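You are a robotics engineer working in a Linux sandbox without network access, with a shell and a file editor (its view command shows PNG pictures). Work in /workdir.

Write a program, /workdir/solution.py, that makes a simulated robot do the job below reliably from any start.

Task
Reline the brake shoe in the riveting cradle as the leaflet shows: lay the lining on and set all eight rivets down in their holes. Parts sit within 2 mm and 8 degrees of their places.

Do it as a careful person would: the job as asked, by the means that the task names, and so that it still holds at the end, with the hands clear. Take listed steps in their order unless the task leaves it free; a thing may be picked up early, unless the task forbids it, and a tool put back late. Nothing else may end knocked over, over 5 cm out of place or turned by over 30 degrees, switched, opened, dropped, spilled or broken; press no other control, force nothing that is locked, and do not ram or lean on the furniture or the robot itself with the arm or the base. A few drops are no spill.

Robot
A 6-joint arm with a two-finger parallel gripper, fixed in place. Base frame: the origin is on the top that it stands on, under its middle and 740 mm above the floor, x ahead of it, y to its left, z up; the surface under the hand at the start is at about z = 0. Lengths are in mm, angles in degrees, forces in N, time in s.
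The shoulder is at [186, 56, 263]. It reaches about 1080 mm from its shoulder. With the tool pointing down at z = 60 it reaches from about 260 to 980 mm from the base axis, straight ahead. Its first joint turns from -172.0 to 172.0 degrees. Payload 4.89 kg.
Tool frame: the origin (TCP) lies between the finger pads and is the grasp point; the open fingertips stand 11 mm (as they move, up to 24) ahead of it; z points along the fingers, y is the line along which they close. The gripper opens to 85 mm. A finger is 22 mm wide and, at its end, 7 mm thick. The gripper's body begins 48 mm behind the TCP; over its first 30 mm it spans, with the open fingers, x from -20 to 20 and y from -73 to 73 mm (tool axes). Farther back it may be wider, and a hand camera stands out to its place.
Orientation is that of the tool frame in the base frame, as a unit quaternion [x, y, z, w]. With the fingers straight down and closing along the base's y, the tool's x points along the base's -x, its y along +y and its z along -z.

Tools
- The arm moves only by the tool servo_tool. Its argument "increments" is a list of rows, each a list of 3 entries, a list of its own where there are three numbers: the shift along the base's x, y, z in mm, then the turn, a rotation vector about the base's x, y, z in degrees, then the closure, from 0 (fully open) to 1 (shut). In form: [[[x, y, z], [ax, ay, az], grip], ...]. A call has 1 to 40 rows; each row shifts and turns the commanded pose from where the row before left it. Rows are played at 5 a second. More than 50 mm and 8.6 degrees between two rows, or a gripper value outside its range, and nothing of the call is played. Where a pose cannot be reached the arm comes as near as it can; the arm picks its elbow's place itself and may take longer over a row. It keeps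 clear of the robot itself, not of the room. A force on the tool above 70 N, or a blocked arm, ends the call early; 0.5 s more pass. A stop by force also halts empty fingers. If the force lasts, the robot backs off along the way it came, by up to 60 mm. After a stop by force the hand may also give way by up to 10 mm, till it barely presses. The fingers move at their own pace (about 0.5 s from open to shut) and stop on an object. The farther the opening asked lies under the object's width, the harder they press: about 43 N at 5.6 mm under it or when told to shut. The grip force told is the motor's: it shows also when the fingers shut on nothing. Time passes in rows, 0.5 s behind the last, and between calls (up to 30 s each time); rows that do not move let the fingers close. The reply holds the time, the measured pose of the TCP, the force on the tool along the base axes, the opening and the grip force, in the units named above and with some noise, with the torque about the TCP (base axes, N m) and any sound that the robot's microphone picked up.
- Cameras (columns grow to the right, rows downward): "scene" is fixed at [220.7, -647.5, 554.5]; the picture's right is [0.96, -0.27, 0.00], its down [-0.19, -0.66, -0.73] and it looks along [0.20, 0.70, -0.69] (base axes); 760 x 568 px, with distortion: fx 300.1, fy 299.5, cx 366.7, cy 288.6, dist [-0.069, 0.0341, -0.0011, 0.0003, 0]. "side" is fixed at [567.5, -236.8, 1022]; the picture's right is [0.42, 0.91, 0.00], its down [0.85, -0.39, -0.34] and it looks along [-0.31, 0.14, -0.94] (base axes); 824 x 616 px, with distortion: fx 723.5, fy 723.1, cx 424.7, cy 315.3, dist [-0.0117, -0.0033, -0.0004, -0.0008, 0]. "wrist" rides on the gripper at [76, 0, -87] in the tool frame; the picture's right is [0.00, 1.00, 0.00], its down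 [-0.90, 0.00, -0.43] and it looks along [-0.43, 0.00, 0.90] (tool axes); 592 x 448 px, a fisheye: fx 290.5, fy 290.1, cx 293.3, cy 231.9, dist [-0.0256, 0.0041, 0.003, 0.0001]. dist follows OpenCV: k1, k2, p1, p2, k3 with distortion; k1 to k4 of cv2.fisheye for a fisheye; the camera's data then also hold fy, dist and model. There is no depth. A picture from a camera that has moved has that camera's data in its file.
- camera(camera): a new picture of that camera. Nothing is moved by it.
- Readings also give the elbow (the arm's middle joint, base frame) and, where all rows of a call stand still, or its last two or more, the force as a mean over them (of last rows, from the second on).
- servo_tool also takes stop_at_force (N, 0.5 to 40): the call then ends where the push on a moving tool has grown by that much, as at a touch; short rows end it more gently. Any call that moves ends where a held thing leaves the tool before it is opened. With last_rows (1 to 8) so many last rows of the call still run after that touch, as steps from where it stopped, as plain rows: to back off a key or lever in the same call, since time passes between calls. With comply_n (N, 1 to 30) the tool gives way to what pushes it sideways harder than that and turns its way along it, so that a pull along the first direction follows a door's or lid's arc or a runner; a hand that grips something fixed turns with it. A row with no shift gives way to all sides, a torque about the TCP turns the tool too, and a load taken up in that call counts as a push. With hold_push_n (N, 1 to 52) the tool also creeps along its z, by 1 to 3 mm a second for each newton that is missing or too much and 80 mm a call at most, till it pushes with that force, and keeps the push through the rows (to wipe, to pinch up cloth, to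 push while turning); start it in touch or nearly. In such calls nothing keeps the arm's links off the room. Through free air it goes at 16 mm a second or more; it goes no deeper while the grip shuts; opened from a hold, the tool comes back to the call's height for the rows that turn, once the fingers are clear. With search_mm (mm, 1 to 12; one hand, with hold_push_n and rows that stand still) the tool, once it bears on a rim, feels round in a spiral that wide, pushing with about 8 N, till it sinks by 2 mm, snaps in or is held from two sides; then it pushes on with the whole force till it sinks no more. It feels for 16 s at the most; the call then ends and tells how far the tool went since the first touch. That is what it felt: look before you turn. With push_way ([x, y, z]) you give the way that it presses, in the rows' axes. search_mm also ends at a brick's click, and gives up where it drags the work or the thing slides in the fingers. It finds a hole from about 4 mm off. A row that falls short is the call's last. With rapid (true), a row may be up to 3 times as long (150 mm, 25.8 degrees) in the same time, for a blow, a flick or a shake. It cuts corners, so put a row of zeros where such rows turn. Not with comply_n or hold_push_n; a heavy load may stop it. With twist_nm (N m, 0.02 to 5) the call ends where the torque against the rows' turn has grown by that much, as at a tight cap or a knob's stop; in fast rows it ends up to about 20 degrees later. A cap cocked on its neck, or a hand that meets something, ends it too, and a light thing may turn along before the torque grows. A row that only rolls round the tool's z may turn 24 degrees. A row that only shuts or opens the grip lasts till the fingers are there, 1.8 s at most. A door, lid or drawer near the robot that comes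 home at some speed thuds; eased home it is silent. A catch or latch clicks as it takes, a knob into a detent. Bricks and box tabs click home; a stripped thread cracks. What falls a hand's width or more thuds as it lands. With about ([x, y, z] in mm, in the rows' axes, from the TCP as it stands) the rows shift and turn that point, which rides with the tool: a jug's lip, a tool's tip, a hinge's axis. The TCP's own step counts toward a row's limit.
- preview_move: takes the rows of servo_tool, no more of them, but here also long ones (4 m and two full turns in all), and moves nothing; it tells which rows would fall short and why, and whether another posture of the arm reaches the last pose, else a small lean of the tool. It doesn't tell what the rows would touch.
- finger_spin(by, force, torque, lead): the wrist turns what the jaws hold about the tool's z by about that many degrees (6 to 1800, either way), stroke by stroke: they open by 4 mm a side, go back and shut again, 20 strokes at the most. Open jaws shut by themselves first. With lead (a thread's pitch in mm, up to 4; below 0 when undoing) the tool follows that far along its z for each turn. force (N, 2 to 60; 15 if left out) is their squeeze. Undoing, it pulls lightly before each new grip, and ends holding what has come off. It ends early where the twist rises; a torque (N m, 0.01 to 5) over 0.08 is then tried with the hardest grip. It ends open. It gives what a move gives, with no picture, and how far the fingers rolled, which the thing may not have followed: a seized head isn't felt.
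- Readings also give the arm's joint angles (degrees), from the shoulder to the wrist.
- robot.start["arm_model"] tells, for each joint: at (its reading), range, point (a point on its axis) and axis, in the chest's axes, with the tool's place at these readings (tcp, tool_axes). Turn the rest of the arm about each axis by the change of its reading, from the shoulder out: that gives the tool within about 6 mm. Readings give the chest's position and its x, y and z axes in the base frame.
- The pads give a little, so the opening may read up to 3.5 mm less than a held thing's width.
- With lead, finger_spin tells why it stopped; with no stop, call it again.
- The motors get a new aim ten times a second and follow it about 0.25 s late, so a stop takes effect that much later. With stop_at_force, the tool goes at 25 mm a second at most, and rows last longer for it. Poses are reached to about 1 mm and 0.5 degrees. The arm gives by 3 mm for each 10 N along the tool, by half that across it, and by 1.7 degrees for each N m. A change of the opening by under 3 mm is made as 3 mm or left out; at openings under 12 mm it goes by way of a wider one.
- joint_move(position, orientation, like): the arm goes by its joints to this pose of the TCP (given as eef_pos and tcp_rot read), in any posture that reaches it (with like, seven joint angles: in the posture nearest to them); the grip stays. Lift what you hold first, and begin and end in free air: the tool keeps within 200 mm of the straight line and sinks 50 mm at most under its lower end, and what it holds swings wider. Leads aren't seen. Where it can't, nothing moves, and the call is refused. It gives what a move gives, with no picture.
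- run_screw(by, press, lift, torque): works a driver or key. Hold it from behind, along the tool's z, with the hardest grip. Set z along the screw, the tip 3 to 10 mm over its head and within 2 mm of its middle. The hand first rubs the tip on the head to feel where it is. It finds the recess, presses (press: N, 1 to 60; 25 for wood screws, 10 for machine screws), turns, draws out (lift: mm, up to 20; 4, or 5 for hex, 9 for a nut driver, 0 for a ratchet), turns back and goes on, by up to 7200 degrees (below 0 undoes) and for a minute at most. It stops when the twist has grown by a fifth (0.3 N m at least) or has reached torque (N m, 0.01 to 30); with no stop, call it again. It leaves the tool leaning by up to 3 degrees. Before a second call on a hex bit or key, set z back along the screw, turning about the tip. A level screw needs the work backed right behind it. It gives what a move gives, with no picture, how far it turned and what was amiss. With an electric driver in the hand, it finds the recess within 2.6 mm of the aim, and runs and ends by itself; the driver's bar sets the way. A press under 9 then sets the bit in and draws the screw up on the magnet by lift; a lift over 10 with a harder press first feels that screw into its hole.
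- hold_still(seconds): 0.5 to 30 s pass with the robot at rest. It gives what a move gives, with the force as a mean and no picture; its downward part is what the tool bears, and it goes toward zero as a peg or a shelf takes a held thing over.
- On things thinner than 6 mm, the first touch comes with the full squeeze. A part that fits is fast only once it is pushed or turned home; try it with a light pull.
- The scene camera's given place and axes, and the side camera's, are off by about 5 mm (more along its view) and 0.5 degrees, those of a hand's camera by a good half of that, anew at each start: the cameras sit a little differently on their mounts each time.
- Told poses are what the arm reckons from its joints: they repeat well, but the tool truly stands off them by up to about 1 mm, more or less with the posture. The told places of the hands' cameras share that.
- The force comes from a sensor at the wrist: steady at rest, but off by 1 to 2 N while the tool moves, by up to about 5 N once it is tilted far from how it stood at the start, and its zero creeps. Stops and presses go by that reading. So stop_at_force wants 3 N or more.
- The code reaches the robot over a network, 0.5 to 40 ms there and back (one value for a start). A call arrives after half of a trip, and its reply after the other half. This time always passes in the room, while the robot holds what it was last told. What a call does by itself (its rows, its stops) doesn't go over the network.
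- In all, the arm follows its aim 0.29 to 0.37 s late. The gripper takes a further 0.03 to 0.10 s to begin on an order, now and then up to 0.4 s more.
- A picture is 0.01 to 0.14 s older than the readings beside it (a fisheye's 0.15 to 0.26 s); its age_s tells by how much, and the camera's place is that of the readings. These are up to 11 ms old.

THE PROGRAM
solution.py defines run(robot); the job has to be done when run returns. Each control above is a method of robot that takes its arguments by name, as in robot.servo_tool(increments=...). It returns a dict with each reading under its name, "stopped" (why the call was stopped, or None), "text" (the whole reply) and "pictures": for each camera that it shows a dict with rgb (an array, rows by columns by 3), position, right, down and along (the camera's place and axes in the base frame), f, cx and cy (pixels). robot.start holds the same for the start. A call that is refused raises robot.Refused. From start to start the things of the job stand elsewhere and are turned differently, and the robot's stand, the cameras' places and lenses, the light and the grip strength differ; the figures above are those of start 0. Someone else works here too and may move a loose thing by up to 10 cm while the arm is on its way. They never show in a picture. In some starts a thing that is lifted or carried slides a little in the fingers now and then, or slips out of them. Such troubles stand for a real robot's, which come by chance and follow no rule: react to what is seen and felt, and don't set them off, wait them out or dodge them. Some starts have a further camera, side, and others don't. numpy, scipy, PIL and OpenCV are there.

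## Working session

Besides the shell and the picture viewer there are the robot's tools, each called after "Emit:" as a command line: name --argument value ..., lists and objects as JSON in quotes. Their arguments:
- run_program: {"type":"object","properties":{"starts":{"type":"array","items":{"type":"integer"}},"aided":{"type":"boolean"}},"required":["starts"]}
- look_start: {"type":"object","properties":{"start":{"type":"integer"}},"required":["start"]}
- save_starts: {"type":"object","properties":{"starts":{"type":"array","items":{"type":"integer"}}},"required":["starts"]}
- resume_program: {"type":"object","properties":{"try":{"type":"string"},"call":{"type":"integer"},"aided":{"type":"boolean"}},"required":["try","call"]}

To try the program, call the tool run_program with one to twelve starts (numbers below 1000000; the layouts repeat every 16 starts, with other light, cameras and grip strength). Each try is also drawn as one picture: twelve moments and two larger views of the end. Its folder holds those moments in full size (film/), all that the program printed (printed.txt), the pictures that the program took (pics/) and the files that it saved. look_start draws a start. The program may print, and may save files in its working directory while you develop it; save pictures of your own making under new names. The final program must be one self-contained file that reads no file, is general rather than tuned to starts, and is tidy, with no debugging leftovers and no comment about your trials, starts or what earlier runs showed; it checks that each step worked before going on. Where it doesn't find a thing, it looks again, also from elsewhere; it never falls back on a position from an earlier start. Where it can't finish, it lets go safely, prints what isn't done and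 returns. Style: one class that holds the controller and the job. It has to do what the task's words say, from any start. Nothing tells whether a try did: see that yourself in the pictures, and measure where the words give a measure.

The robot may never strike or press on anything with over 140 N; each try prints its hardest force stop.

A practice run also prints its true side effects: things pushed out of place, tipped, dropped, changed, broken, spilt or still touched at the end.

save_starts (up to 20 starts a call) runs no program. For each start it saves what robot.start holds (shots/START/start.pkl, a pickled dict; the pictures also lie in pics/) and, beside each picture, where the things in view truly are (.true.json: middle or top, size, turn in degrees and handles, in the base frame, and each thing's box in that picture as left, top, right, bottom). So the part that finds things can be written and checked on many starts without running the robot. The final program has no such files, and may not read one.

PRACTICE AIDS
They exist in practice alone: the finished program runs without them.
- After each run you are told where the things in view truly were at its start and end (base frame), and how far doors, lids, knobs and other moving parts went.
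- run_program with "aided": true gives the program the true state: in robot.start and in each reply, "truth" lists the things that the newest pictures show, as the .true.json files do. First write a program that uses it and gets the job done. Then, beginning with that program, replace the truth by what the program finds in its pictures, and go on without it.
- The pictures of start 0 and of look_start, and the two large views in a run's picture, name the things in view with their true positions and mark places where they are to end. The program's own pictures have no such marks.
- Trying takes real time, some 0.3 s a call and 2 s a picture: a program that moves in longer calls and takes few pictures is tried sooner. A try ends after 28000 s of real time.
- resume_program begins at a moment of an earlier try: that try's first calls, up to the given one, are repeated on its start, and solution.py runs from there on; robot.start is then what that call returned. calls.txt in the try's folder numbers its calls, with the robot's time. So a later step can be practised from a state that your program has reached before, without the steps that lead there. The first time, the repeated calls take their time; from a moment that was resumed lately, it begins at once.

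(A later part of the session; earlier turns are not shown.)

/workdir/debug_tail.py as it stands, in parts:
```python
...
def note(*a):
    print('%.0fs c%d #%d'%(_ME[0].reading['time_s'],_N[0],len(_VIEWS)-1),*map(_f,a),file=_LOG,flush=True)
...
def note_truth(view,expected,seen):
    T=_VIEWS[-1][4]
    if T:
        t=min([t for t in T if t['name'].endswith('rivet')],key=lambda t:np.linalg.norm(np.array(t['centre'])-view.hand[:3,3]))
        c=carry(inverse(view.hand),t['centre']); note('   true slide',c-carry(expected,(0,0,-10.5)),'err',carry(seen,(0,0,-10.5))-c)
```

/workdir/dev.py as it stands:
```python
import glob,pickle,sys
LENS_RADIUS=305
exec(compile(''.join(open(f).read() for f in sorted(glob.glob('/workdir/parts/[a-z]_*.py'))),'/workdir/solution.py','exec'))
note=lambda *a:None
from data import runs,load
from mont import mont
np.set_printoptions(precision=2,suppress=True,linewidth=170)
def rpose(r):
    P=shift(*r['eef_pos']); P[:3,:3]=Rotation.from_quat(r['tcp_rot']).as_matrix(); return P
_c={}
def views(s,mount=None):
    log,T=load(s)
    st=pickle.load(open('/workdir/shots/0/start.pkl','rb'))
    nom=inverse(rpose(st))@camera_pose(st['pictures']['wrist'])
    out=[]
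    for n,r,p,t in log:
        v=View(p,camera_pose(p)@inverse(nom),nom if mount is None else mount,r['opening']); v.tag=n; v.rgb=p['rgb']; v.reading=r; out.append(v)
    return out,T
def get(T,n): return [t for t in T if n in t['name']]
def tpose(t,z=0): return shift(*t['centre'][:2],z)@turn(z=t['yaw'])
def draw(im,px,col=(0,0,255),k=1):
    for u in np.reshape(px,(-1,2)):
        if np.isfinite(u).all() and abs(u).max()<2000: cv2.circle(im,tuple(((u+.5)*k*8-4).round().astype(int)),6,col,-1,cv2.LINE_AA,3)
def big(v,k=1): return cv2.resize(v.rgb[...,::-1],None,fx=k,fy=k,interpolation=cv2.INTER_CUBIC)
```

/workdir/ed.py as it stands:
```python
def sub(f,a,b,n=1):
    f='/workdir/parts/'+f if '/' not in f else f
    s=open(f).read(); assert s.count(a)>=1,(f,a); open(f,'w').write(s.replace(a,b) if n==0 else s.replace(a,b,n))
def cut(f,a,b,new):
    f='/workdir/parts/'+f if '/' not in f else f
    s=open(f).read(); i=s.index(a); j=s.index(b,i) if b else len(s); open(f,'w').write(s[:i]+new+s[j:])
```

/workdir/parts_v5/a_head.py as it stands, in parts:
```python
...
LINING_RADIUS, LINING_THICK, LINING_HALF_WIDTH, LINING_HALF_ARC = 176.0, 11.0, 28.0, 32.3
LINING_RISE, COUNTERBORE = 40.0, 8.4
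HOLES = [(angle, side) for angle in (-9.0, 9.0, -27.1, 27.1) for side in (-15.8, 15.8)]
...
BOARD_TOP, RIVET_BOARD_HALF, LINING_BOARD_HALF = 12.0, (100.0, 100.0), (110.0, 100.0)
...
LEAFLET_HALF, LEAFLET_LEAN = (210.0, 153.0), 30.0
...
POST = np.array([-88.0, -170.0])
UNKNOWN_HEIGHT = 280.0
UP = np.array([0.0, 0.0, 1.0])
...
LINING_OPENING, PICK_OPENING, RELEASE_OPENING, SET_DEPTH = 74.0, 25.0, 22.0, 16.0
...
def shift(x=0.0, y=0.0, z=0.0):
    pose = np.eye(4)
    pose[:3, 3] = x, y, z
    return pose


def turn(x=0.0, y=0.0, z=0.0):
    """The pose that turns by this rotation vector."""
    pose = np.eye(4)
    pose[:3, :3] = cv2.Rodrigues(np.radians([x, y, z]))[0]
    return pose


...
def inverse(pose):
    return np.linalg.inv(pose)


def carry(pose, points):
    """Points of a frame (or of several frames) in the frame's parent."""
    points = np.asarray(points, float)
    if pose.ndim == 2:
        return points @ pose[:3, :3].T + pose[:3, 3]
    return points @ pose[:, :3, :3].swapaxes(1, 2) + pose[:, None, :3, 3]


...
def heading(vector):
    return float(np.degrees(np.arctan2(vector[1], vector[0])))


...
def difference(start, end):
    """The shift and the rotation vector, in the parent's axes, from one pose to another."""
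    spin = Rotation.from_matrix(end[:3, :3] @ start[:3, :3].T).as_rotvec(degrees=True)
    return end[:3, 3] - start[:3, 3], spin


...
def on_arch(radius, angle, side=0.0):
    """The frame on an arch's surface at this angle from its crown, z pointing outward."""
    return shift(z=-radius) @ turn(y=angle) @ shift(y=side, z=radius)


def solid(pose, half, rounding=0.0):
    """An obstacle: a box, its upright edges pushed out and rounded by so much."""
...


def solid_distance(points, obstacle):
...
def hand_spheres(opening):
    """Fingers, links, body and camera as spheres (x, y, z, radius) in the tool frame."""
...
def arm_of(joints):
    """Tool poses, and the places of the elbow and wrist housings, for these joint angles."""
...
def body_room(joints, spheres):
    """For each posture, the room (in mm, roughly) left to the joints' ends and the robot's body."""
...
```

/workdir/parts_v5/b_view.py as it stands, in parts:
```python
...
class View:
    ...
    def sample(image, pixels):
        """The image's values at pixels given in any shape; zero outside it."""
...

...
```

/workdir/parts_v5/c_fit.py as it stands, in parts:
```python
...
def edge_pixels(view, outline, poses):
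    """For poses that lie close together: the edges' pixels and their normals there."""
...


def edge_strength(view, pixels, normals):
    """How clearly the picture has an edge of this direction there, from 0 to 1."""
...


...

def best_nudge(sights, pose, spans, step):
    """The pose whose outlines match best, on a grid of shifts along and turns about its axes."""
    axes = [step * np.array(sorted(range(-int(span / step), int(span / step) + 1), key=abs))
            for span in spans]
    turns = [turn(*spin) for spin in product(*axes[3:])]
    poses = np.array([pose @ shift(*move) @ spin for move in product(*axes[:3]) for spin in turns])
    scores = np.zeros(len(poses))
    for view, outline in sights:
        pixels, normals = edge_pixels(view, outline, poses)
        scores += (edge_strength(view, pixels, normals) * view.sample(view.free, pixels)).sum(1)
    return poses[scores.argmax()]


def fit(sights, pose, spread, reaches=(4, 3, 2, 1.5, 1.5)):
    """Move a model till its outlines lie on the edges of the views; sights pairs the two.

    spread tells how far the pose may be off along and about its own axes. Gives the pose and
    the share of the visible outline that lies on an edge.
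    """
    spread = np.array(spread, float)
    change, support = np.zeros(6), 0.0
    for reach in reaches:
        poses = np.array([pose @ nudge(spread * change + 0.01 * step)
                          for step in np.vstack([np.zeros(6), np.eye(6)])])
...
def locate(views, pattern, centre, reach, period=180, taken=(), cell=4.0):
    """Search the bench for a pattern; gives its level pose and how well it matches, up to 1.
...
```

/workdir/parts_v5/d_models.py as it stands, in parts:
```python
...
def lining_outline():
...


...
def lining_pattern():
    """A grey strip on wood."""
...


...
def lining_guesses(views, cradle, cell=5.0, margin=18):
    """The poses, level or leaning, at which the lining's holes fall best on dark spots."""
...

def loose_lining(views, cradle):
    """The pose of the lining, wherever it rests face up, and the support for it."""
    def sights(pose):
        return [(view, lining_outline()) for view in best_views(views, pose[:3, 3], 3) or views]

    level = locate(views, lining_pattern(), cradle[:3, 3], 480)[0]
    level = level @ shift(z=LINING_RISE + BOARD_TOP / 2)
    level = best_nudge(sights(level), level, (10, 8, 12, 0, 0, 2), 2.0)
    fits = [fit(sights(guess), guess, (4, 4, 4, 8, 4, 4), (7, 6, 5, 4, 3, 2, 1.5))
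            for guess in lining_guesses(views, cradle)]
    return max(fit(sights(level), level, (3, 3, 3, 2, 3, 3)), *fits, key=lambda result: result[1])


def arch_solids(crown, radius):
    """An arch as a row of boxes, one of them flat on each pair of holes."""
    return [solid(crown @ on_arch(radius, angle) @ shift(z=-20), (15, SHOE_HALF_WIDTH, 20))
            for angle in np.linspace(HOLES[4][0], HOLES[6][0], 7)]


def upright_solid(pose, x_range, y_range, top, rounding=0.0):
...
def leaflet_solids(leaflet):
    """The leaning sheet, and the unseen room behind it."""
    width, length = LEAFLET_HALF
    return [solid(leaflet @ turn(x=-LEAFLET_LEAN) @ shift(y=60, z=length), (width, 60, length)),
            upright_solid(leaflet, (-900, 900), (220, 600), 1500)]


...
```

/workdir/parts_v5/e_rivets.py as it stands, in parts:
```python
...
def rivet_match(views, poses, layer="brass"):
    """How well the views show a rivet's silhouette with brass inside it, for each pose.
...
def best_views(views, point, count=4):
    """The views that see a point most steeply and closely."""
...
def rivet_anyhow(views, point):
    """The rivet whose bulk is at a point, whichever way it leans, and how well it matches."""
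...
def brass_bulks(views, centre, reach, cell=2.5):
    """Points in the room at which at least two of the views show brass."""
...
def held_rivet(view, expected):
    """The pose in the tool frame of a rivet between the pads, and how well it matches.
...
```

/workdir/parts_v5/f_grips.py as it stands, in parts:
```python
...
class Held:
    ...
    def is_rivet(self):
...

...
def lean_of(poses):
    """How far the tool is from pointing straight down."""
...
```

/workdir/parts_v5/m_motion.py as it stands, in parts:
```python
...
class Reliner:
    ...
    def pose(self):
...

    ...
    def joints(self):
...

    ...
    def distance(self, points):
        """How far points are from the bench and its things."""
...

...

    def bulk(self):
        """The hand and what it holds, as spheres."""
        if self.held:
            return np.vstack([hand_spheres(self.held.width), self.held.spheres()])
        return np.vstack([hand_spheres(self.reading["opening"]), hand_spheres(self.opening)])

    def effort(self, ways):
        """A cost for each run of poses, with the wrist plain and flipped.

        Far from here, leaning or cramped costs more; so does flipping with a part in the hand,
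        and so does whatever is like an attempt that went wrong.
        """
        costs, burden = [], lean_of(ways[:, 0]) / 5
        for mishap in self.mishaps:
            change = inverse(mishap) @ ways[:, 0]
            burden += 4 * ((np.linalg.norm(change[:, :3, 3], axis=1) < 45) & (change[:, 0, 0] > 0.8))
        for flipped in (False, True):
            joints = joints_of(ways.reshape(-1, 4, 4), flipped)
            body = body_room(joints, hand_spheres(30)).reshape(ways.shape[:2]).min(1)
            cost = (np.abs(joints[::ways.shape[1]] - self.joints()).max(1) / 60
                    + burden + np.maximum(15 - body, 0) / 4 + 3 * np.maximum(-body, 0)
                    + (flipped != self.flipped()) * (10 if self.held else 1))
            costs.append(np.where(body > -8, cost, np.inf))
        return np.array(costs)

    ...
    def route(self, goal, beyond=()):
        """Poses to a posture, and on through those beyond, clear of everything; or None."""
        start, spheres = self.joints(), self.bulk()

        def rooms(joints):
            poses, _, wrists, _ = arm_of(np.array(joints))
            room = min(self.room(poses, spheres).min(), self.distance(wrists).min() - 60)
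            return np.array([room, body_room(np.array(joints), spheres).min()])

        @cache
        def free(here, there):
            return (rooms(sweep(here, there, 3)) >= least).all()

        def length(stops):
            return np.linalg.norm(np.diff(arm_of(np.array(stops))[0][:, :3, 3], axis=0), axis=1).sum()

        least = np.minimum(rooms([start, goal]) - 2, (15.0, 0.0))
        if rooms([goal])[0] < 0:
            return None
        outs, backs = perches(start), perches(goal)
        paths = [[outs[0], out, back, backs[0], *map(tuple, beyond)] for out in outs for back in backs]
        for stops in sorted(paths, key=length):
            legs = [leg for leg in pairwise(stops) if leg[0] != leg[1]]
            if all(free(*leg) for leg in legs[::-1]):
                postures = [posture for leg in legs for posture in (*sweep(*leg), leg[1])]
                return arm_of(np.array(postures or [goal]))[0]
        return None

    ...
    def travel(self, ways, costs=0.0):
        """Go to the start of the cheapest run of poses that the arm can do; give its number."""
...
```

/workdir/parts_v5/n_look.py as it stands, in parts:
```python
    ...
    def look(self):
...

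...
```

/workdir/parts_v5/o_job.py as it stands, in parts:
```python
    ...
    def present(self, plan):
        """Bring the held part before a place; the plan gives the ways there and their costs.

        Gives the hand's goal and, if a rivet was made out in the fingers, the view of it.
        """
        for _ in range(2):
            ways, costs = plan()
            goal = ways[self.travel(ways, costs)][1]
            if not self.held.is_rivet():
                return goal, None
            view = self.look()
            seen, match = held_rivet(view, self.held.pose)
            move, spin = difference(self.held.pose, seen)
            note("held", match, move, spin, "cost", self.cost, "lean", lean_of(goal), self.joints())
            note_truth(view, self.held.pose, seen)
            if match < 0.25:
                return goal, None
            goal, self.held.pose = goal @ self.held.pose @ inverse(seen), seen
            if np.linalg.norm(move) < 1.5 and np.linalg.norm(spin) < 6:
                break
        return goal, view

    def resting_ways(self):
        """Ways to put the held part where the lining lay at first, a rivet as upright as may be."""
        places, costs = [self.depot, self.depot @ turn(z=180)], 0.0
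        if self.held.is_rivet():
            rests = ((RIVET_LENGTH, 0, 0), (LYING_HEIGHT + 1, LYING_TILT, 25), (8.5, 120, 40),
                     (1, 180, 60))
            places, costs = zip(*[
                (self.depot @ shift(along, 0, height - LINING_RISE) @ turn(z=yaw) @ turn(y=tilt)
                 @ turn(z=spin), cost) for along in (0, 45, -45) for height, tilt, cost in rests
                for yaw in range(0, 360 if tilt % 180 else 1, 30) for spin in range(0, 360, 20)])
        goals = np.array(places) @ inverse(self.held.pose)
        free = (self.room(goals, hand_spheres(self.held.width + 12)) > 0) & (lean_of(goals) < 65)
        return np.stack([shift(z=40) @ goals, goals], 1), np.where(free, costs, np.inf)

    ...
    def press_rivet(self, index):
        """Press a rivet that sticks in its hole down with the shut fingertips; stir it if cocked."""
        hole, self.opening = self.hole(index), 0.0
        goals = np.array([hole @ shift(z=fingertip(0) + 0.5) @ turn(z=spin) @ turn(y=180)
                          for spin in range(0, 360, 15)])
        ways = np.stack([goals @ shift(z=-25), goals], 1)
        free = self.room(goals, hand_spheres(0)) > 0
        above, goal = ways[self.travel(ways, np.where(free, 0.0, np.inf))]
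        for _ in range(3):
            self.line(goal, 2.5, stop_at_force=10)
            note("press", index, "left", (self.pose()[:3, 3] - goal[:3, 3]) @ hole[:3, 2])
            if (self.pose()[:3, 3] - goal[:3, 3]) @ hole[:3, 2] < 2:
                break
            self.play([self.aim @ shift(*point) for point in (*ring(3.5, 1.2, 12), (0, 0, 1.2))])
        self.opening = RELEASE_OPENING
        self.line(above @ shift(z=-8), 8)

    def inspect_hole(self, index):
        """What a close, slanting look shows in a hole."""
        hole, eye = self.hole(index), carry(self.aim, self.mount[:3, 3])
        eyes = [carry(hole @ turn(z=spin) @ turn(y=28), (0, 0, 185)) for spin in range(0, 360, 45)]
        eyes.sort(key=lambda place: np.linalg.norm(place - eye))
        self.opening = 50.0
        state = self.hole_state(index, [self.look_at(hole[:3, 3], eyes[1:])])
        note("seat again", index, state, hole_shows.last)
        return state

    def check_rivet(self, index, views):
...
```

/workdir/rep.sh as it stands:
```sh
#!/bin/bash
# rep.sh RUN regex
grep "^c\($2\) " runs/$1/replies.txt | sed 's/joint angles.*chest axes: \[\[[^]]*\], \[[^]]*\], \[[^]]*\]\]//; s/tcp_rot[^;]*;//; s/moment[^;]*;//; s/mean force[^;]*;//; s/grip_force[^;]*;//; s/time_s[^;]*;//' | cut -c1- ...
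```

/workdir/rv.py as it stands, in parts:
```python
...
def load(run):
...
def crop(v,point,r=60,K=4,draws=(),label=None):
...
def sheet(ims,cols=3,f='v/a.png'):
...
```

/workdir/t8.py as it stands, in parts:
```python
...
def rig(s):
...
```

```bash
cd /workdir && grep -n "force on the tool\b.*70\|above\|exceed\|blocked" runs/025_start8/replies.txt | cut -c1-100; grep -v "refused\|true slide\|push 0\| seat \| set " runs/025_start8/notes.txt | cut -c1-190 | sed -n 14,90p
```

```text
450:c450 servo_tool 4 [0.0 0.0 0.0] {} | time_s: 744.0 ; eef_pos: [263.8, -214.9, 35.8] ; tcp_rot: [
58s c37 #8 lining 0.89 [309.5 -75.1 109.7]
58s c37 #8 lining off [-0.7 0.2 0.2 -0.5 -0.1 -0.0] [0.3 -0.1 0.5 -0.3 -0.4 0.0]
78s c58 #15 leaflet 1.00
78s c58 #15 board 1.00 0.94 [314.0 -334.6]
78s c58 #15 board 1.00 0.92 [318.3 187.2]
78s c58 #15 rivets ((0.87 (239 -457 21) 1.00) (0.85 (299 -465 21) 1.00) (0.82 (192 -454 21) 1.00) (0.82 (319 -312 33) 1.00) (0.80 (341 -240 33) 1.00) (0.76 (319 -357 33) 1.00) (0.75 (390 -22
78s c58 #15 flip
93s c63 #16 pick [298.8 -465.4 21.0] match 0.96 [1.0 -1.0 0.0] [0.0 0.0 0.0] cost 6.59 lean 0.00 hold 0.00 [-77.7 43.3 83.4 -53.2 -90.0 -47.7] False 25.00
104s c70 #17 held 0.55 [0.1 0.0 0.1] [-0.8 0.8 0.0] cost 2.68 lean 9.26 [-34.6 2.7 133.0 -39.3 -97.8 -5.1]
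108s c72 #17 stopped: stopped in row 6: the force on the tool changed by as much as was aske | open 15.60 at (294.10 -43.20 136.70)
110s c74 #17 stopped: stopped in row 4: the force on the tool changed by as much as was aske | open 15.60 at (292.40 -42.00 139.30)
110s c74 #17 push 1 left 7.83
113s c76 #17 stopped: stopped in row 5: the force on the tool changed by as much as was aske | open 15.60 at (295.20 -43.90 140.30)
113s c76 #17 push 2 left 8.52
116s c78 #17 stopped: stopped in row 5: the force on the tool changed by as much as was aske | open 15.60 at (293.60 -44.10 139.40)
116s c78 #17 push 3 left 7.59
118s c80 #17 stopped: stopped in row 5: the force on the tool changed by as much as was aske | open 15.60 at (294.80 -42.60 138.70)
118s c80 #17 push 4 left 7.15
122s c82 #17 stopped: stopped in row 6: the force on the tool changed by as much as was aske | open 15.60 at (293.60 -44.50 136.10)
122s c82 #17 push 5 left 4.27
124s c84 #17 stopped: stopped in row 3: the force on the tool changed by as much as was aske | open 15.60 at (295.40 -42.60 138.60)
124s c84 #17 push 6 left 7.06
127s c86 #17 stopped: stopped in row 4: the force on the tool changed by as much as was aske | open 15.60 at (294.60 -40.60 140.10)
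127s c86 #17 push 7 left 8.86
129s c88 #17 stopped: stopped in row 5: the force on the tool changed by as much as was aske | open 15.60 at (294.50 -45.10 140.40)
129s c88 #17 push 8 left 8.42
131s c89 #17 TROUBLE a rivet does not go into its hole
136s c93 #18 held 0.69 [0.1 -0.1 0.1] [0.0 1.1 -0.0] cost 3.29 lean 9.02 [-35.6 1.7 133.7 -38.7 -96.9 83.7]
153s c107 #22 rivets ()
153s c107 #22 TRUE [328.8 -108.8 5.8] 77 found 1.63
157s c110 #23 pick [340.5 -239.8 33.0] match 0.77 [0.4 -1.0 0.0] [0.0 0.0 0.0] cost 2.96 lean 0.00 hold 0.00 [-61.8 26.0 112.9 -41.1 -90.0 28.2] False 25.00
167s c116 #23 DROP [58.1 4.8 164.8]
170s c118 #23 TROUBLE a part slipped out of the fingers
178s c127 #26 rivets ((0.83 (390 -228 21) 1.00) (0.63 (254 -215 7) 0.30))
178s c127 #26 TRUE [328.8 -108.8 5.8] 77 found 1.63
178s c127 #26 TRUE [140.1 -46.1 5.8] 77 found 1.77
182s c130 #27 pick [390.2 -228.4 21.0] match 0.94 [0.8 0.4 0.0] [0.0 0.0 0.0] cost 4.41 lean 0.00 hold 0.00 [-54.2 30.6 107.4 -42.0 -90.0 165.8] False 25.00
192s c137 #28 held 0.65 [0.3 0.0 0.2] [-0.3 1.2 -0.0] cost 2.27 lean 9.26 [-30.0 7.5 127.8 -40.3 -98.2 144.5]
203s c145 #30 pick [319.2 -311.5 33.0] match 0.89 [0.1 -0.2 0.0] [0.0 0.0 0.0] cost 2.92 lean 0.00 hold 0.00 [-69.5 29.7 106.4 -43.9 -90.0 110.5] False 25.00
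212s c151 #30 DROP [35.3 -15.4 159.4]
215s c153 #30 TROUBLE a part slipped out of the fingers
224s c162 #33 rivets ((0.69 (264 -226 8) 0.20) (0.69 (251 -214 8) 0.20))
224s c162 #33 TRUE [328.8 -108.8 5.8] 77 found 1.63
224s c162 #33 TRUE [134.1 -49.1 5.8] 77 found 0.65
224s c162 #33 TRUE [150.1 -35.2 5.8] 77 found 0.64
228s c165 #34 pick [319.3 -357.5 33.0] match 0.81 [0.4 -1.0 0.0] [0.0 0.0 0.0] cost 2.43 lean 0.00 hold 0.00 [-71.7 33.5 99.6 -46.9 -90.0 28.3] False 25.00
238s c172 #35 held 0.66 [0.5 -0.0 0.3] [0.2 -0.8 0.0] cost 2.20 lean 8.76 [-60.7 11.4 127.3 -49.2 -86.1 53.9]
249s c180 #37 pick [239.0 -456.5 21.0] match 0.94 [-0.2 -1.4 0.0] [0.0 0.0 0.0] cost 2.51 lean 0.00 hold 0.00 [-84.4 39.7 90.3 -50.0 -90.0 15.6] False 25.00
259s c187 #38 held 0.62 [-0.5 -0.0 -0.3] [-0.9 -0.8 -0.0] cost 2.29 lean 8.76 [-54.7 14.7 122.6 -50.1 -85.3 14.8]
281s c195 #40 pick [251.4 -214.0 8.4] match 0.85 [0.6 -0.5 0.0] [-0.0 -0.0 -0.2] cost 21.13 lean 12.00 hold 83.67 [-66.0 30.0 117.1 -42.9 -96.7 41.6] True 30.00
284s c197 #40 stopped: stopped in row 4: the force on the tool changed by as much as was aske | open 29.60 at (265.70 -213.10 36.70)
284s c197 #40 TROUBLE the fingers met something on the way to a part
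295s c207 #43 rivets ((0.69 (265 -225 8) 0.20) (0.67 (252 -213 8) 0.20))
295s c207 #43 TRUE [328.8 -108.8 5.8] 77 found 1.63
295s c207 #43 TRUE [134.1 -49.1 5.8] 77 found 0.65
295s c207 #43 TRUE [150.1 -35.2 5.8] 77 found 0.66
295s c207 #43 flip
321s c212 #44 pick [265.3 -225.1 8.4] match 0.76 [-0.1 -0.2 0.0] [0.0 0.0 3.1] cost 32.08 lean 48.00 hold 81.67 [-79.1 30.0 118.0 100.3 83.5 5.9] True 30.00
334s c219 #45 held 0.51 [0.3 -0.1 0.4] [-4.3 0.4 -0.7] cost 28.31 lean 9.83 [3.0 1.8 152.2 144.4 87.9 29.9]
334s c219 #45 aside [296.9 156.5 39.7] 11.55 0.22
342s c223 #45 TROUBLE a rivet had to be put down again
350s c232 #48 rivets ((0.64 (296 143 20) 0.20))
350s c232 #48 TRUE [328.8 -108.8 5.8] 77 found 1.63
350s c232 #48 TRUE [132.1 -46.1 5.8] 77 found 3.26
350s c232 #48 TRUE [-224.8 -6.8 17.8] 77 found 2.00
359s c235 #49 pick [296.4 143.3 20.4] match 0.81 [-0.7 -1.6 0.0] [-0.0 0.0 -0.6] cost 27.87 lean 6.00 hold 83.50 [7.1 -2.3 153.9 147.8 94.6 -50.6] False 25.00
372s c242 #50 held 0.63 [-0.0 0.0 0.0] [5.1 -0.9 1.0] cost 16.76 lean 56.15 [-65.5 1.7 147.3 95.4 70.2 14.5]
385s c250 #52 pick [191.8 -453.7 21.0] match 0.95 [1.1 -0.1 0.0] [0.0 0.0 0.0] cost 8.37 lean 0.00 hold 0.00 [-90.3 18.9 127.8 146.7 90.0 59.7] False 25.00
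397s c256 #52 DROP [-73.0 36.0 175.6]
400s c258 #52 TROUBLE a part slipped out of the fingers
410s c267 #55 rivets ((0.60 (392 -43 6) 0.30))
410s c267 #55 TRUE [328.8 -108.8 5.8] 77 found 1.63
410s c267 #55 TRUE [132.1 -46.1 5.8] 77 found 3.26
410s c267 #55 TRUE [-37.4 88.5 5.8] 77 found 3.35
420s c270 #56 pick [391.8 -42.6 6.2] match 0.54 [0.2 0.6 0.0] [-0.0 -0.0 2.0] cost 3.99 lean 0.00 hold 73.17 [-29.5 7.6 148.5 156.2 90.0 125.9] True 21.00
429s c276 #56 DROP [-111.4 91.5 68.9]
432s c278 #56 TROUBLE a part slipped out of the fingers
```

```bash
cd /workdir && grep " find " runs/025_start7/notes.txt | head -1; cat > t9.py <<'E'
from rv import *
V,st=load('025_start7'); views=V[0:4]; cr=st['cradle']
def sights(pose): return [(view, lining_outline()) for view in best_views(views, pose[:3, 3], 3) or views]
level = locate(views, lining_pattern(), cr[:3, 3], 480)[0]@ shift(z=LINING_RISE + BOARD_TOP / 2)
level = best_nudge(sights(level), level, (10, 8, 12, 0, 0, 2), 2.0)
L=fit(sights(level), level, (3, 3, 3, 2, 3, 3)); print(L[0][:3,3],L[1],len(sights(level)))
B=loose_lining(views,cr); print(B[0][:3,3],B[1],len(sights(B[0])))
ims=[]
for v in (views[3],V[5],V[8]):
    ims.append(crop(v,(295,260,50),120,2,[(edge_pixels(v,lining_outline(),p[None])[0][0],c) for p,c in ((L[0],(0,255,0)),(B[0],(0,0,255)))] if v.t<30 else []))
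sheet(ims)
E
python3 t9.py
```

```text
13s c13 #3 find 0.85 [294.4 339.6 43.3]
[294.27 284.93  51.88] 0.830651581287384 3
[294.39 339.68  43.09] 0.8394779562950134 3
```

View /workdir/v/a.png

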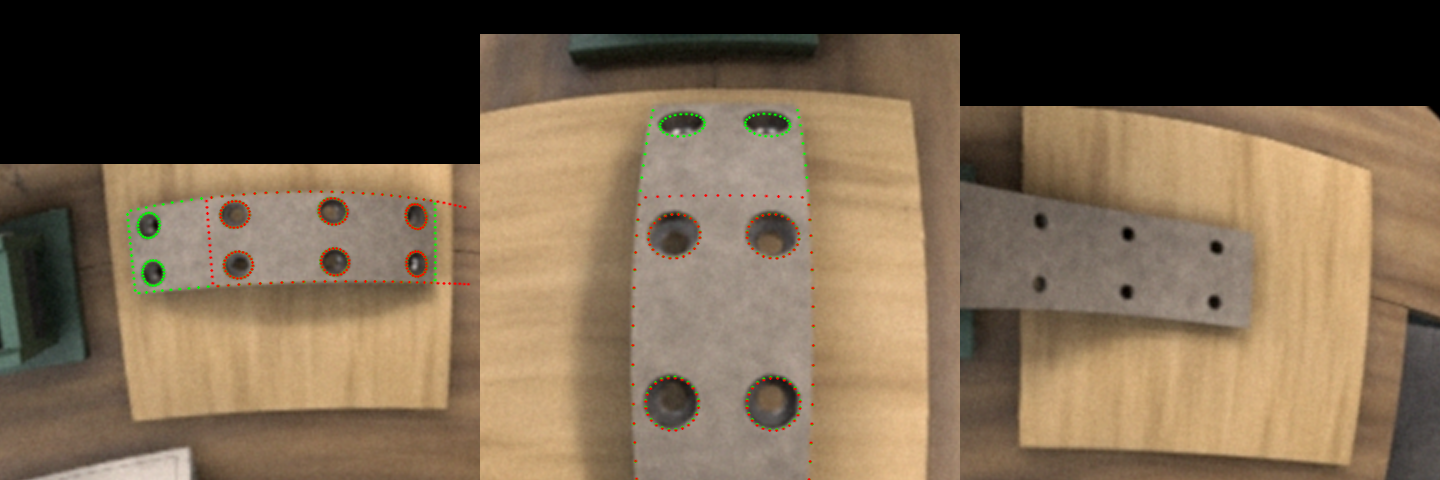

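```bash
cd /workdir && python3 - <<'E'
from ed import *
sub('parts/c_fit.py','''def best_nudge(sights, pose, spans, step):''','''def evidence(sights, poses):
    """For poses that lie close together: how much of their outlines the views show as edges."""
    total = np.zeros(len(poses))
    for view, outline in sights:
        pixels, normals = edge_pixels(view, outline, poses)
        total += (edge_strength(view, pixels, normals) * view.sample(view.free, pixels)).sum(1)
    return total


def best_nudge(sights, pose, spans, step):''')
cut('parts/c_fit.py',"    scores = np.zeros(len(poses))\n","\n\ndef fit(","    return poses[evidence(sights, poses).argmax()]\n")
cut('parts/d_models.py',"def loose_lining(","def arch_solids(",'''def loose_lining(views, cradle):
    """The pose of the lining, wherever it rests face up, and the support for it."""
    sights = [(view, lining_outline()) for view in views]

    def best_of(guesses):
        fits = [fit(sights, guess, (4, 4, 4, 8, 4, 4), (7, 6, 5, 4, 3, 2, 1.5)) for guess in guesses]
        return max(fits, key=lambda result: result[1] * evidence(sights, result[0][None])[0])

    level = locate(views, lining_pattern(), cradle[:3, 3], 480)[0]
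    level = level @ shift(z=LINING_RISE + BOARD_TOP / 2)
    near = [(view, lining_outline()) for view in best_views(views, level[:3, 3], 2) or views]
    lining, support = fit(near, best_nudge(near, level, (10, 8, 12, 0, 0, 2), 2.0), (3, 3, 3, 2, 3, 3))
    if support > 0.6:
        return lining, support
    lining = best_of(lining_guesses(views, cradle))[0]
    return best_of([lining @ on_arch(LINING_RADIUS, rows * 2 * HOLES[2][0]) for rows in (0, 1, -1)])


''')
E
./build.sh; cat > t11.py <<'E'
from rv import *
import time
np.set_printoptions(precision=1,suppress=True,linewidth=170)
for d in sorted(glob.glob('runs/%s*'%sys.argv[1])):
    V,st=load(d[5:]); views=V[0:4] if sys.argv[2]=='first' else V[len(V)-3:] if sys.argv[2]=='last' else V[6:10]
    T=[t for v in views for t in (v.truth or []) if t['name'].endswith('lining')]
    t=T[0] if T else dict(centre=0,yaw=0,tilt=0)
    p,sup=loose_lining(views,st['cradle'])
    print(d[14:],round(sup,2),round(np.linalg.norm(carry(p,(0,0,-20))-t['centre']),1),t['tilt'],end=' | ')
print()
E
python3 t11.py 025 first; python3 t11.py 023 last; python3 t11.py 024 mid
```

```text
1821 solution.py
1 0.88 2.1 0 | 10 0.85 1.4 0 | 11 0.83 1.9 0 | 12 0.9 1.9 0 | 14 0.88 1.2 0 | 15 0.8 2.4 0 | 2 0.83 1.0 0 | 4 0.91 1.1 0 | 7 0.87 0.6 0 | 8 0.79 1.7 0 | 
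0 0.85 2.7 5 | 1 0.27 34.1 86 | 10 0.67 2.5 0 | 11 0.78 1.5 27 | 2 0.32 177.0 180 | 3 0.69 1.9 1 | 4 0.73 0.8 2 | 5 0.66 2.3 0 | 6 0.28 111.5 159 | 7 0.83 1.9 0 | 8 0.76 1.5 35 | 9 0.87 1.3 48 | 
0 0.9 1.5 26 | 1 0.91 0.9 27 | 11 0.81 1.1 36 | 14 0.76 0.8 8 | 2 0.9 1.0 1 | 3 0.68 1.7 1 | 4 0.85 0.7 23 | 6 0.92 1.2 27 | 8 0.81 1.2 21 | 9 0.91 0.2 27 | 
```

```bash
cd /workdir && grep -v "refused\|true slide\|push \| seat \| set \|TRUE" runs/025_start8/notes.txt | awk '{c=substr($2,2)+0; if(c>=430&&c<=470)print}' | cut -c1-190; ./rep.sh 025_start8 "44[6-9]" 250;  ./rep.sh 025_start8 "45[0-2]" 350; python3 - <<'E'
import pickle
V=pickle.load(open('/workdir/runs/025_start8/views.pkl','rb'))[0]
last={}
for i,v in enumerate(V):
    for t in v[4] or []:
        if t['name'] in('relining leaflet','rivet board'):
            k=(tuple(t['centre']),t['yaw'])
            if last.get(t['name'])!=k: print(i,round(v[3]),t['name'],k); last[t['name']]=k
E
```

```text
716s c434 #94 pick [286.1 -204.1 36.0] match 0.00 [0.4 -0.3 0.0] [0.0 0.0 0.0] cost 17.61 lean 0.00 hold 0.00 [-68.2 -4.2 152.7 148.5 90.0 21.8] False 25.00
716s c434 #94 TROUBLE a rivet is not as it was seen
727s c444 #97 rivets ((0.60 (256 -213 8) 0.20))
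739s c447 #98 pick [255.6 -213.0 8.4] match 0.68 [-0.2 -0.6 0.0] [-0.0 -0.0 2.1] cost 12.05 lean 0.00 hold 77.50 [-73.4 1.6 155.8 157.4 90.0 -153.7] True 30.00
744s c450 #98 TROUBLE stopped in row 4: the force on the tool passed its limit at 70 N (the readings are from after the stop); the commanded pose is now the measured one
744s c450 #98 stopped: stopped in row 4: the force on the tool passed its limit at 70 N (the  | open 2.80 at (263.80 -214.90 35.80)
758s c460 #101 rivets ((0.66 (262 -212 8) 0.20))
773s c463 #102 pick [261.6 -212.1 8.4] match 0.73 [0.6 -0.0 0.0] [-0.0 0.0 -7.9] cost 16.68 lean 0.00 hold 77.50 [-71.9 3.0 154.7 157.6 90.0 -160.8] True 30.00
786s c470 #103 held 0.57 [0.3 -0.2 0.2] [-0.5 -0.3 -0.6] cost 26.44 lean 0.33 [10.7 4.4 153.5 157.6 89.9 -74.4]
786s c470 #103 aside [308.6 183.8 41.3] 0.39 0.22
c446 servo_tool 6 [-67.8 7.1 -35.9] {} |  eef_pos: [262.8, -213.0, 83.3] ;  force: [-0.4, -0.7, 0.1] ;   opening: 24.8 ;  
c447 camera 0  {'camera': 'wrist'} | taken
c448 servo_tool 4 [-0.1 -0.3 -39.0] {} |  eef_pos: [262.0, -213.1, 43.7] ;  force: [0.1, -0.4, 0.4] ;  opening: 30.0 ;  
c449 servo_tool 5 [1.2 -0.9 -14.7] {'stop_at_force': 8} |  eef_pos: [263.7, -214.4, 28.5] ;  force: [0.4, -0.3, 0.4] ;  opening: 30.0 ;  
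c450 servo_tool 4 [0.0 0.0 0.0] {} |  eef_pos: [263.8, -214.9, 35.8] ;  force: [-0.8, 1.3, 2.5] ;   opening: 2.8 ;   ; stops so far: 1, the hardest at 70 N ; stopped in row 4: the force on the tool passed its limit at 70 N (the readings are from after the stop); the commanded pose is now the measured one
c451 servo_tool 5 [-0.0 -0.0 30.0] {} |  eef_pos: [263.7, -214.5, 64.4] ;  force: [-0.1, -0.7, 0.0] ;  opening: 22.0 ;   ; stops so far: 1, the hardest at 70 N
c452 preview_move 7 [12.1 -13.6 62.3] {} | every row is in reach
0 5 relining leaflet ((563.0, -41.0, 133.0), -93.0)
1 8 rivet board ((315.0, -335.0, 10.0), -90.0)
47 348 rivet board ((316.0, -341.0, 10.0), -89.0)
92 708 relining leaflet ((577.0, -41.0, 133.0), -91.0)
```

```bash
cd /workdir && python3 - <<'E'
import pickle,re
V=pickle.load(open('/workdir/runs/025_start8/views.pkl','rb'))[0]
print([(i,round(v[3])) for i,v in enumerate(V) if i>70 and any(t['name']=='relining leaflet' for t in v[4] or [])])
E
grep -v "refused\|true slide\|push \| seat \| set \|TRUE" runs/025_start8/notes.txt | awk '{c=substr($2,2)+0; if(c>=385&&c<=434)print}' | cut -c1-190; grep "^c4[0-3][0-9] servo" runs/025_start8/replies.txt | sed 's/servo_tool//; s/tcp_rot[^;]*;//; s/mean force[^;]*;//; s/moment.*joint angles/ J/; s/elbow.*//; s/time_s: //; s/eef_pos: //' | cut -c1-170
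```

```text
[(71, 534), (72, 538), (73, 544), (74, 560), (75, 568), (76, 572), (77, 574), (78, 598), (79, 610), (80, 619), (81, 623), (82, 625), (83, 636), (84, 647), (85, 655), (86, 664), (87, 667), (88, 670), (89, 685), (90, 700), (91, 702), (92, 708), (93, 712), (94, 716), (95, 720), (96, 724), (97, 727), (98, 739), (99, 748), (100, 752), (101, 758), (102, 773), (103, 786), (104, 795), (105, 799), (106, 801), (107, 804), (108, 826), (109, 834), (110, 838), (111, 840), (112, 844)]
647s c391 #84 held 0.57 [0.7 -0.1 0.6] [5.1 -3.3 0.7] cost 16.45 lean 56.66 [-23.2 15.2 138.7 4.7 -140.2 51.7]
647s c391 #84 TROUBLE the arm finds no free way
649s c392 #84 TROUBLE the arm finds no free way
655s c395 #85 held 0.66 [-0.5 -0.1 -0.4] [0.0 0.2 0.1] cost 27.80 lean 10.30 [27.4 24.8 119.8 -30.5 -99.1 31.4]
655s c395 #85 aside [306.0 234.7 42.3] 10.17 0.21
662s c399 #85 TROUBLE a rivet had to be put down again
670s c408 #88 rivets ((0.63 (302 233 20) 0.20))
670s c408 #88 flip
685s c413 #89 pick [302.5 233.2 20.4] match 0.43 [0.6 1.2 0.0] [0.0 -0.0 4.7] cost 29.10 lean 0.00 hold 77.50 [20.1 4.8 148.2 153.0 90.0 15.6] False 25.00
700s c420 #90 held 0.40 [-0.2 -0.0 -0.6] [-10.8 -18.0 2.1] cost 21.57 lean 60.02 [-24.0 18.2 133.6 111.7 139.2 116.1]
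702s c423 #91 held 0.71 [1.5 -0.1 1.5] [-10.8 15.3 1.4] cost 39.89 lean 49.51 [-34.1 15.1 128.6 105.9 124.8 106.4]
716s c434 #94 pick [286.1 -204.1 36.0] match 0.00 [0.4 -0.3 0.0] [0.0 0.0 0.0] cost 17.61 lean 0.00 hold 0.00 [-68.2 -4.2 152.7 148.5 90.0 21.8] False 25.00
716s c434 #94 TROUBLE a rivet is not as it was seen
c401  4 [-0.7 -4.5 54.2] {} | 663.5 ; [300.3, 233.5, 127.3] ;  force: [-0.8, -0.9, -0.7] ;   J: [20.6, 20.1, 0.0, 118.2, -41.6, -90.1, 20.7] ; 
c404  11 [17.2 -26.8 -8.2] {} | 666.9 ; [317.9, 206.5, 119.5] ;  force: [-0.4, -0.9, 0.5] ;   J: [5.7, 21.8, 0.0, 120.5, -42.7, -79.0, 65.1] ; 
c407  8 [-38.6 37.1 8.2] {} | 669.6 ; [278.8, 243.6, 127.7] ;  force: [0.2, -1.0, -0.7] ;   J: [23.9, 19.0, 0.0, 119.7, -40.9, -89.9, 123.9] ; 
c409  40 [74.0 32.6 117.7] {} | 680.2 ; [353.4, 276.3, 245.3] ;  force: [-0.6, -0.8, -0.6] ;  J: [23.7, -8.0, 0.0, 128.0, 119.9, 89.8, 119.9] ; 
c410  2 [0.0 0.0 0.0] {} | 681.3 ; [353.1, 276.2, 245.0] ;  force: [-0.7, -1.0, -0.1] ;   J: [23.9, -8.0, 0.0, 128.1, 120.2, 90.0, 120.1] ; 
c412  16 [-45.3 -42.5 -150.6] {} | 685.3 ; [307.3, 234.3, 95.0] ;  force: [0.5, -0.8, 0.1] ;   J: [20.3, 4.8, 0.0, 148.2, 152.8, 90.0, 15.9] ; 
c414  4 [0.5 1.6 -39.0] {} | 686.9 ; [308.3, 235.5, 55.5] ;  force: [0.0, -0.3, -0.2] ;  J: [20.5, 14.5, 0.0, 149.3, 163.5, 90.1, 11.4] ; 
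c415  5 [0.9 -0.2 -15.3] {'stop_at_force': 8} | 688.5 ; [308.7, 235.9, 40.6] ;  force: [0.4, -0.9, -0.1] ;  J: [20.3, 18.5, 0.0, 149.8, 168.5, 89.8, 10.7] ; 
c416  4 [0.0 0.0 0.0] {} | 690.2 ; [308.7, 235.9, 40.6] ;  force: [0.2, -0.9, -0.1] ;   J: [20.3, 18.5, 0.0, 149.8, 168.5, 89.8, 10.7] ; 
c417  6 [0.0 0.0 35.0] {} | 692.1 ; [308.7, 235.5, 75.4] ;  force: [-0.1, -0.9, -0.7] ;  J: [20.2, 9.6, 0.0, 149.0, 158.7, 89.8, 10.7] ; 
c419  31 [-2.9 -398.6 60.1] {} | 699.5 ; [305.6, -163.3, 135.0] ;  force: [-0.3, 1.4, 0.9] ;   J: [-24.0, 18.3, 0.0, 133.8, 111.7, 139.3, 116.3] ; 
c422  5 [-0.7 -8.4 3.2] {} | 701.5 ; [305.2, -171.7, 138.6] ;  force: [0.1, -0.6, 0.6] ;   J: [-34.3, 15.0, 0.0, 128.8, 106.2, 124.6, 106.2] ; 
c424  5 [5.8 8.3 -19.6] {} | 703.3 ; [311.7, -163.8, 119.0] ;  force: [-0.6, 0.5, 1.3] ;  J: [-28.8, 29.6, 0.0, 119.4, 88.3, 130.3, 121.8] ; 
c425  5 [0.4 4.9 -8.7] {'stop_at_force': 10} | 705.0 ; [311.8, -158.6, 110.1] ;  force: [-0.4, -0.6, 1.1] ;  J: [-28.2, 30.7, 0.0, 119.6, 89.3, 129.7, 122.2] ; 
c426  4 [0.0 0.0 0.0] {} | 706.5 ; [311.8, -158.6, 110.0] ;  force: [0.0, 0.5, 1.9] ;   J: [-28.2, 30.7, 0.0, 119.6, 89.3, 129.7, 122.2] ; 
c427  5 [0.3 -14.5 28.5] {} | 708.2 ; [312.1, -172.6, 138.5] ;  force: [-0.8, 0.7, 1.5] ;  J: [-29.7, 27.2, 0.0, 118.8, 85.7, 131.1, 121.2] ; 
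c430  15 [-73.9 -25.2 51.9] {} | 712.2 ; [238.1, -198.3, 190.3] ;  force: [-0.5, -0.2, -0.8] ;   J: [-78.2, -28.8, 0.0, 150.0, 121.3, 90.1, 61.6] ; 
c433  9 [47.1 -5.7 -80.7] {} | 715.6 ; [285.2, -203.9, 109.4] ;  force: [-0.2, -0.7, 0.2] ;   J: [-68.1, -4.0, 0.0, 153.0, 149.2, 90.2, 22.0] ; 
c435  5 [0.0 0.0 30.0] {} | 717.4 ; [285.0, -203.3, 139.2] ;  force: [0.2, -0.1, -0.4] ;  J: [-68.1, -11.1, 0.0, 150.8, 140.0, 90.2, 22.0] ; 
c437  9 [20.9 14.6 -12.5] {} | 720.5 ; [305.5, -189.2, 126.7] ;  force: [-0.4, -0.4, 0.4] ;   J: [-63.2, -7.0, 0.0, 150.8, 143.8, 90.0, -23.2] ; 
```

```bash
cd /workdir && cat > t9.py <<'E'
from t8 import *
V,mount,cradle,lining,leaflet,boards=pickle.load(open('runs/025_start8/views.pkl','rb'))
me=rig(24); me.cradle,me.lining,me.leaflet,me.boards,me.rivets=cradle,lining,leaflet,boards,[]
print(leaflet[:3,3],heading(leaflet[:3,0]))
for j in ([-24.0,18.3,133.8,111.7,139.3,116.3],[-34.3,15.0,128.8,106.2,124.6,106.2],[-28.8,29.6,119.4,88.3,130.3,121.8],[-28.2,30.7,119.6,89.3,129.7,122.2],[-29.7,27.2,118.8,85.7,131.1,121.2]):
    P,e,w,_=arm_of(np.array([j])); S=hand_spheres(16); pts=carry(P[0],S[:,:3])
    lf=leaflet_solids(leaflet)[0]; d=solid_distance(pts,lf)-S[:,3]
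    print(P[0][:3,3],'wrists',w[0].round().tolist(),solid_distance(w[0],lf),'hand',d.min().round(),S[d.argmin()],pts[d.argmin()])
E
python3 t9.py
```

```text
[457.6 -38.8   0. ] -93.00000000000003
[ 305.5 -163.5  135.1] wrists [[349.0, -129.0, 320.0], [377.0, -68.0, 320.0], [404.0, -6.0, 320.0]] [249.5 228.7 207.9] hand 59.0 [   0.    0. -242.   55.] [473.6 -37.4 255.3]
[ 305.2 -171.4  138.4] wrists [[342.0, -192.0, 357.0], [380.0, -137.0, 357.0], [418.0, -82.0, 357.0]] [271.5 241.4 211.2] hand 67.0 [   0.    0. -242.   55.] [ 483.1 -126.4  296.2]
[ 311.9 -164.2  119. ] wrists [[421.0, -198.0, 297.0], [453.0, -140.0, 297.0], [485.0, -81.0, 297.0]] [172.8 147.6 122.3] hand -14.0 [   0.    0. -242.   55.] [ 528.3 -104.5  209.3]
[ 311.9 -158.4  110.2] wrists [[422.0, -194.0, 288.0], [454.0, -135.0, 288.0], [486.0, -76.0, 288.0]] [167.4 142.7 118. ] hand -19.0 [   0.    0. -242.   55.] [528.4 -99.1 200.5]
[ 312.2 -172.7  138.8] wrists [[419.0, -205.0, 316.0], [452.0, -147.0, 316.0], [486.0, -88.0, 316.0]] [183.8 157.7 131.6] hand -5.0 [   0.    0. -242.   55.] [ 528.6 -113.   229.2]
```

```bash
cd /workdir && python3 - <<'E'
from ed import *
cut('parts/o_job.py',"        for _ in range(2):\n            ways, costs = plan()","    def resting_ways(",'''        for _ in range(3):
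            ways, costs = plan()
            goal = ways[self.travel(ways, costs)][1]
            if not self.held.is_rivet():
                break
            view = self.look()
            seen, match = held_rivet(view, self.held.pose)
            move, spin = difference(self.held.pose, seen)
            note("held", match, move, spin, "cost", self.cost, "lean", lean_of(goal), self.joints())
            note_truth(view, self.held.pose, seen)
            if match < 0.25:
                break
            better, self.held.pose = goal @ self.held.pose @ inverse(seen), seen
            if (np.linalg.norm(move) < 1.5 and np.linalg.norm(spin) < 6
                    and self.room(better[None], hand_spheres(RELEASE_OPENING))[0] > -3):
                return better, view
        return goal, None

''')
sub('parts/d_models.py','''    """The leaning sheet, and the unseen room behind it."""
    width, length = LEAFLET_HALF
    return [solid(leaflet @ turn(x=-LEAFLET_LEAN) @ shift(y=60, z=length), (width, 60, length)),''','''    """The leaning sheet with a margin that grows upward, and the unseen room behind it."""
    width, length = LEAFLET_HALF
    sheet = leaflet @ turn(x=2.5 - LEAFLET_LEAN) @ shift(y=60, z=length)
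    return [solid(sheet, (width, 60, length), 3),''')
sub('parts/m_motion.py','''    def bulk(self):''','''    def arm_room(self, joints, spheres):
        """For each posture, the room left to the robot itself, and between wrist and things."""
        wrists = self.distance(arm_of(joints)[2]).min(1) - WRIST_RADIUS
        return np.minimum(body_room(joints, spheres), wrists)

    def bulk(self):''')
sub('parts/m_motion.py',"body = body_room(joints, hand_spheres(30))","body = self.arm_room(joints, hand_spheres(30))")
sub('parts/m_motion.py','''            poses, _, wrists, _ = arm_of(np.array(joints))
            room = min(self.room(poses, spheres).min(), self.distance(wrists).min() - 60)
            return np.array([room, body_room(np.array(joints), spheres).min()])
''','''            return np.array([self.room(arm_of(joints)[0], spheres).min(),
                             self.arm_room(joints, spheres).min()])
''')
sub('parts/m_motion.py','''        least = np.minimum(rooms([start, goal]) - 2, (15.0, 0.0))
        if rooms([goal])[0] < 0:''','''        least = np.minimum(rooms(np.array([start, goal])) - 2, (15.0, 0.0))
        if rooms(goal[None])[0] < 0:''')
sub('parts/a_head.py',"UNKNOWN_HEIGHT = 280.0","WRIST_RADIUS, UNKNOWN_HEIGHT = 72.0, 280.0")
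E
./build.sh; grep -v "refused\|true slide\|push \| seat \| set \| board \| leaflet\| held " runs/025_start11/notes.txt | awk '/DROP/{n++} n>=1' | grep "DROP\|TRUE\|TROUBLE\|rivets" | cut -c1-130 | head -50
```

```text
1827 solution.py
122s c73 #16 DROP [61.4 41.3 161.5]
125s c75 #16 TROUBLE a part slipped out of the fingers
134s c84 #19 rivets ((0.68 (443 112 8) 0.20) (0.66 (194 110 21) 1.00))
134s c84 #19 TRUE [162.0 73.9 5.9] 77 found 0.42
230s c148 #29 DROP [162.3 5.8 125.9]
233s c150 #29 TROUBLE a part slipped out of the fingers
240s c159 #32 rivets ((0.80 (417 -11 33) 1.00) (0.71 (442 112 8) 0.20) (0.57 (507 -16 32) 0.10))
240s c159 #32 TRUE [162.0 73.9 5.9] 77 found 1.84
253s c168 #33 DROP [171.8 -18.7 120.8]
256s c170 #33 TROUBLE a part slipped out of the fingers
264s c179 #36 rivets ((0.71 (508 -17 33) 1.00) (0.66 (368 -17 20) 0.20) (0.66 (442 111 8) 0.20))
264s c179 #36 TRUE [162.0 73.9 5.9] 77 found 1.73
264s c179 #36 TRUE [199.6 -49.8 17.9] 77 found 1.66
303s c200 #40 TROUBLE the arm fell short of its aim
305s c201 #40 TROUBLE the arm fell short of its aim
313s c210 #43 rivets ((0.69 (368 -17 20) 0.20) (0.63 (438 102 8) 0.20))
313s c210 #43 TRUE [162.7 64.7 5.9] 77 found 2.30
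313s c210 #43 TRUE [199.6 -49.8 17.9] 77 found 0.78
334s c219 #44 DROP [4.0 -3.8 160.3]
337s c221 #44 TROUBLE a part slipped out of the fingers
345s c230 #47 rivets ()
345s c230 #47 TRUE [162.7 64.7 5.9] 77 found 2.30
345s c230 #47 TRUE [-4.2 16.5 118.9] 180 found 99
366s c239 #48 TROUBLE a part slipped out of the fingers
377s c249 #51 rivets ((0.79 (303 266 8) 0.20))
377s c249 #51 TRUE [-37.5 90.7 5.9] 77 found 1.71
377s c249 #51 TRUE [-4.2 16.5 118.9] 180 found 99
482s c319 #67 rivets ()
533s c343 #74 rivets ()
554s c364 #81 rivets ()
576s c385 #88 rivets ()
627s c409 #95 rivets ()
649s c430 #102 rivets ()
649s c430 #102 TROUBLE no further rivet is found
649s c430 #102 TROUBLE no further rivet is found
649s c430 #102 TROUBLE no further rivet is found
649s c430 #102 TROUBLE no further rivet is found
649s c430 #102 TROUBLE no further rivet is found
649s c430 #102 TROUBLE no further rivet is found
649s c430 #102 TROUBLE no further rivet is found
649s c430 #102 TROUBLE no further rivet is found
649s c430 #102 TROUBLE no further rivet is found
649s c430 #102 TROUBLE no further rivet is found
649s c430 #102 TROUBLE no further rivet is found
649s c430 #102 TROUBLE no further rivet is found
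649s c430 #102 TROUBLE no further rivet is found
649s c430 #102 TROUBLE no further rivet is found
649s c430 #102 TROUBLE no further rivet is found
649s c430 #102 TROUBLE no further rivet is found
649s c430 #102 TROUBLE no further rivet is found
```

```bash
cd /workdir && cat > t9.py <<'E'
from rv import *
V,st=load('025_start11'); views=V[45:48]
p=np.array([280,180,119.])
P=shift(*p[:2],108.5)@turn(x=180)
ims=[crop(v,p,40,5,[(edge_pixels(v,rivet_outline,P[None])[0][0],(0,0,255))]) for v in views]
for v in views:
    rgb=v.rgb; v.rgb=np.dstack([v.layers['brass']*255]*3).astype(np.uint8); ims.append(crop(v,p,40,5)); v.rgb=rgb
sheet(ims)
print(rivet_match(views,P[None]))
B=brass_bulks(views,p,130); print(B[:8])
print(rivet_anyhow(views,B[np.linalg.norm(B-p,axis=1).argmin()]))
E
python3 t9.py; grep "^c19[7-9]\|^c20[01]" runs/025_start11/replies.txt | sed 's/tcp_rot[^;]*;//; s/mean force[^;]*;//; s/moment[^;]*;//; s/elbow.*chest axes[^;]*//' | cut -c1-420
```

```text
[0.73]
[[280.  180.  107.5]
 [240.  175.  102.5]
 [302.5 157.5 102.5]
 [280.  135.  102.5]
 [310.  130.   32.5]
 [327.5 120.    0. ]
 [262.5 197.5 102.5]
 [305.  147.5  70. ]]
(array([[ -1.  ,  -0.  ,  -0.01, 279.  ],
       [  0.  ,   1.  ,  -0.01, 180.39],
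       [  0.01,  -0.01,  -1.  , 107.07],
       [  0.  ,   0.  ,   0.  ,   1.  ]]), np.float64(0.8537014775906026))
c197 camera 0  {'camera': 'wrist'} | taken
c198 servo_tool 4 [1.3 1.4 -39.0] {} | time_s: 299.7 ; eef_pos: [430.7, 108.2, 45.5] ;  force: [0.3, -0.5, 0.0] ;  opening: 25.5 ; grip_force: 0.0 ; joint angles: [-4.0, 34.8, 0.0, 111.1, -34.2, -90.0, 35.2] ; 
c199 servo_tool 6 [0.4 -0.1 -16.5] {'stop_at_force': 8} | time_s: 301.6 ; eef_pos: [430.6, 108.1, 28.7] ;  force: [-0.4, -0.3, 0.0] ;  opening: 25.5 ; grip_force: 0.1 ; joint angles: [-4.0, 36.8, 0.0, 111.2, -32.1, -90.0, 35.2] ; 
c200 servo_tool 4 [0.0 0.0 0.0] {} | time_s: 303.2 ; eef_pos: [430.8, 108.4, 35.3] ;  force: [0.1, 1.4, 18.7] ;   opening: 2.8 ; grip_force: 33.5 ; joint angles: [-3.9, 35.9, 0.0, 111.3, -32.6, -90.1, 35.3] ; 
c201 servo_tool 5 [-0.1 0.1 30.0] {} | time_s: 304.9 ; eef_pos: [430.8, 108.1, 58.5] ;  force: [0.0, -0.2, -0.5] ;  opening: 22.1 ; grip_force: 0.1 ; joint angles: [-4.0, 33.1, 0.0, 111.1, -35.6, -90.1, 35.7] ; 
```

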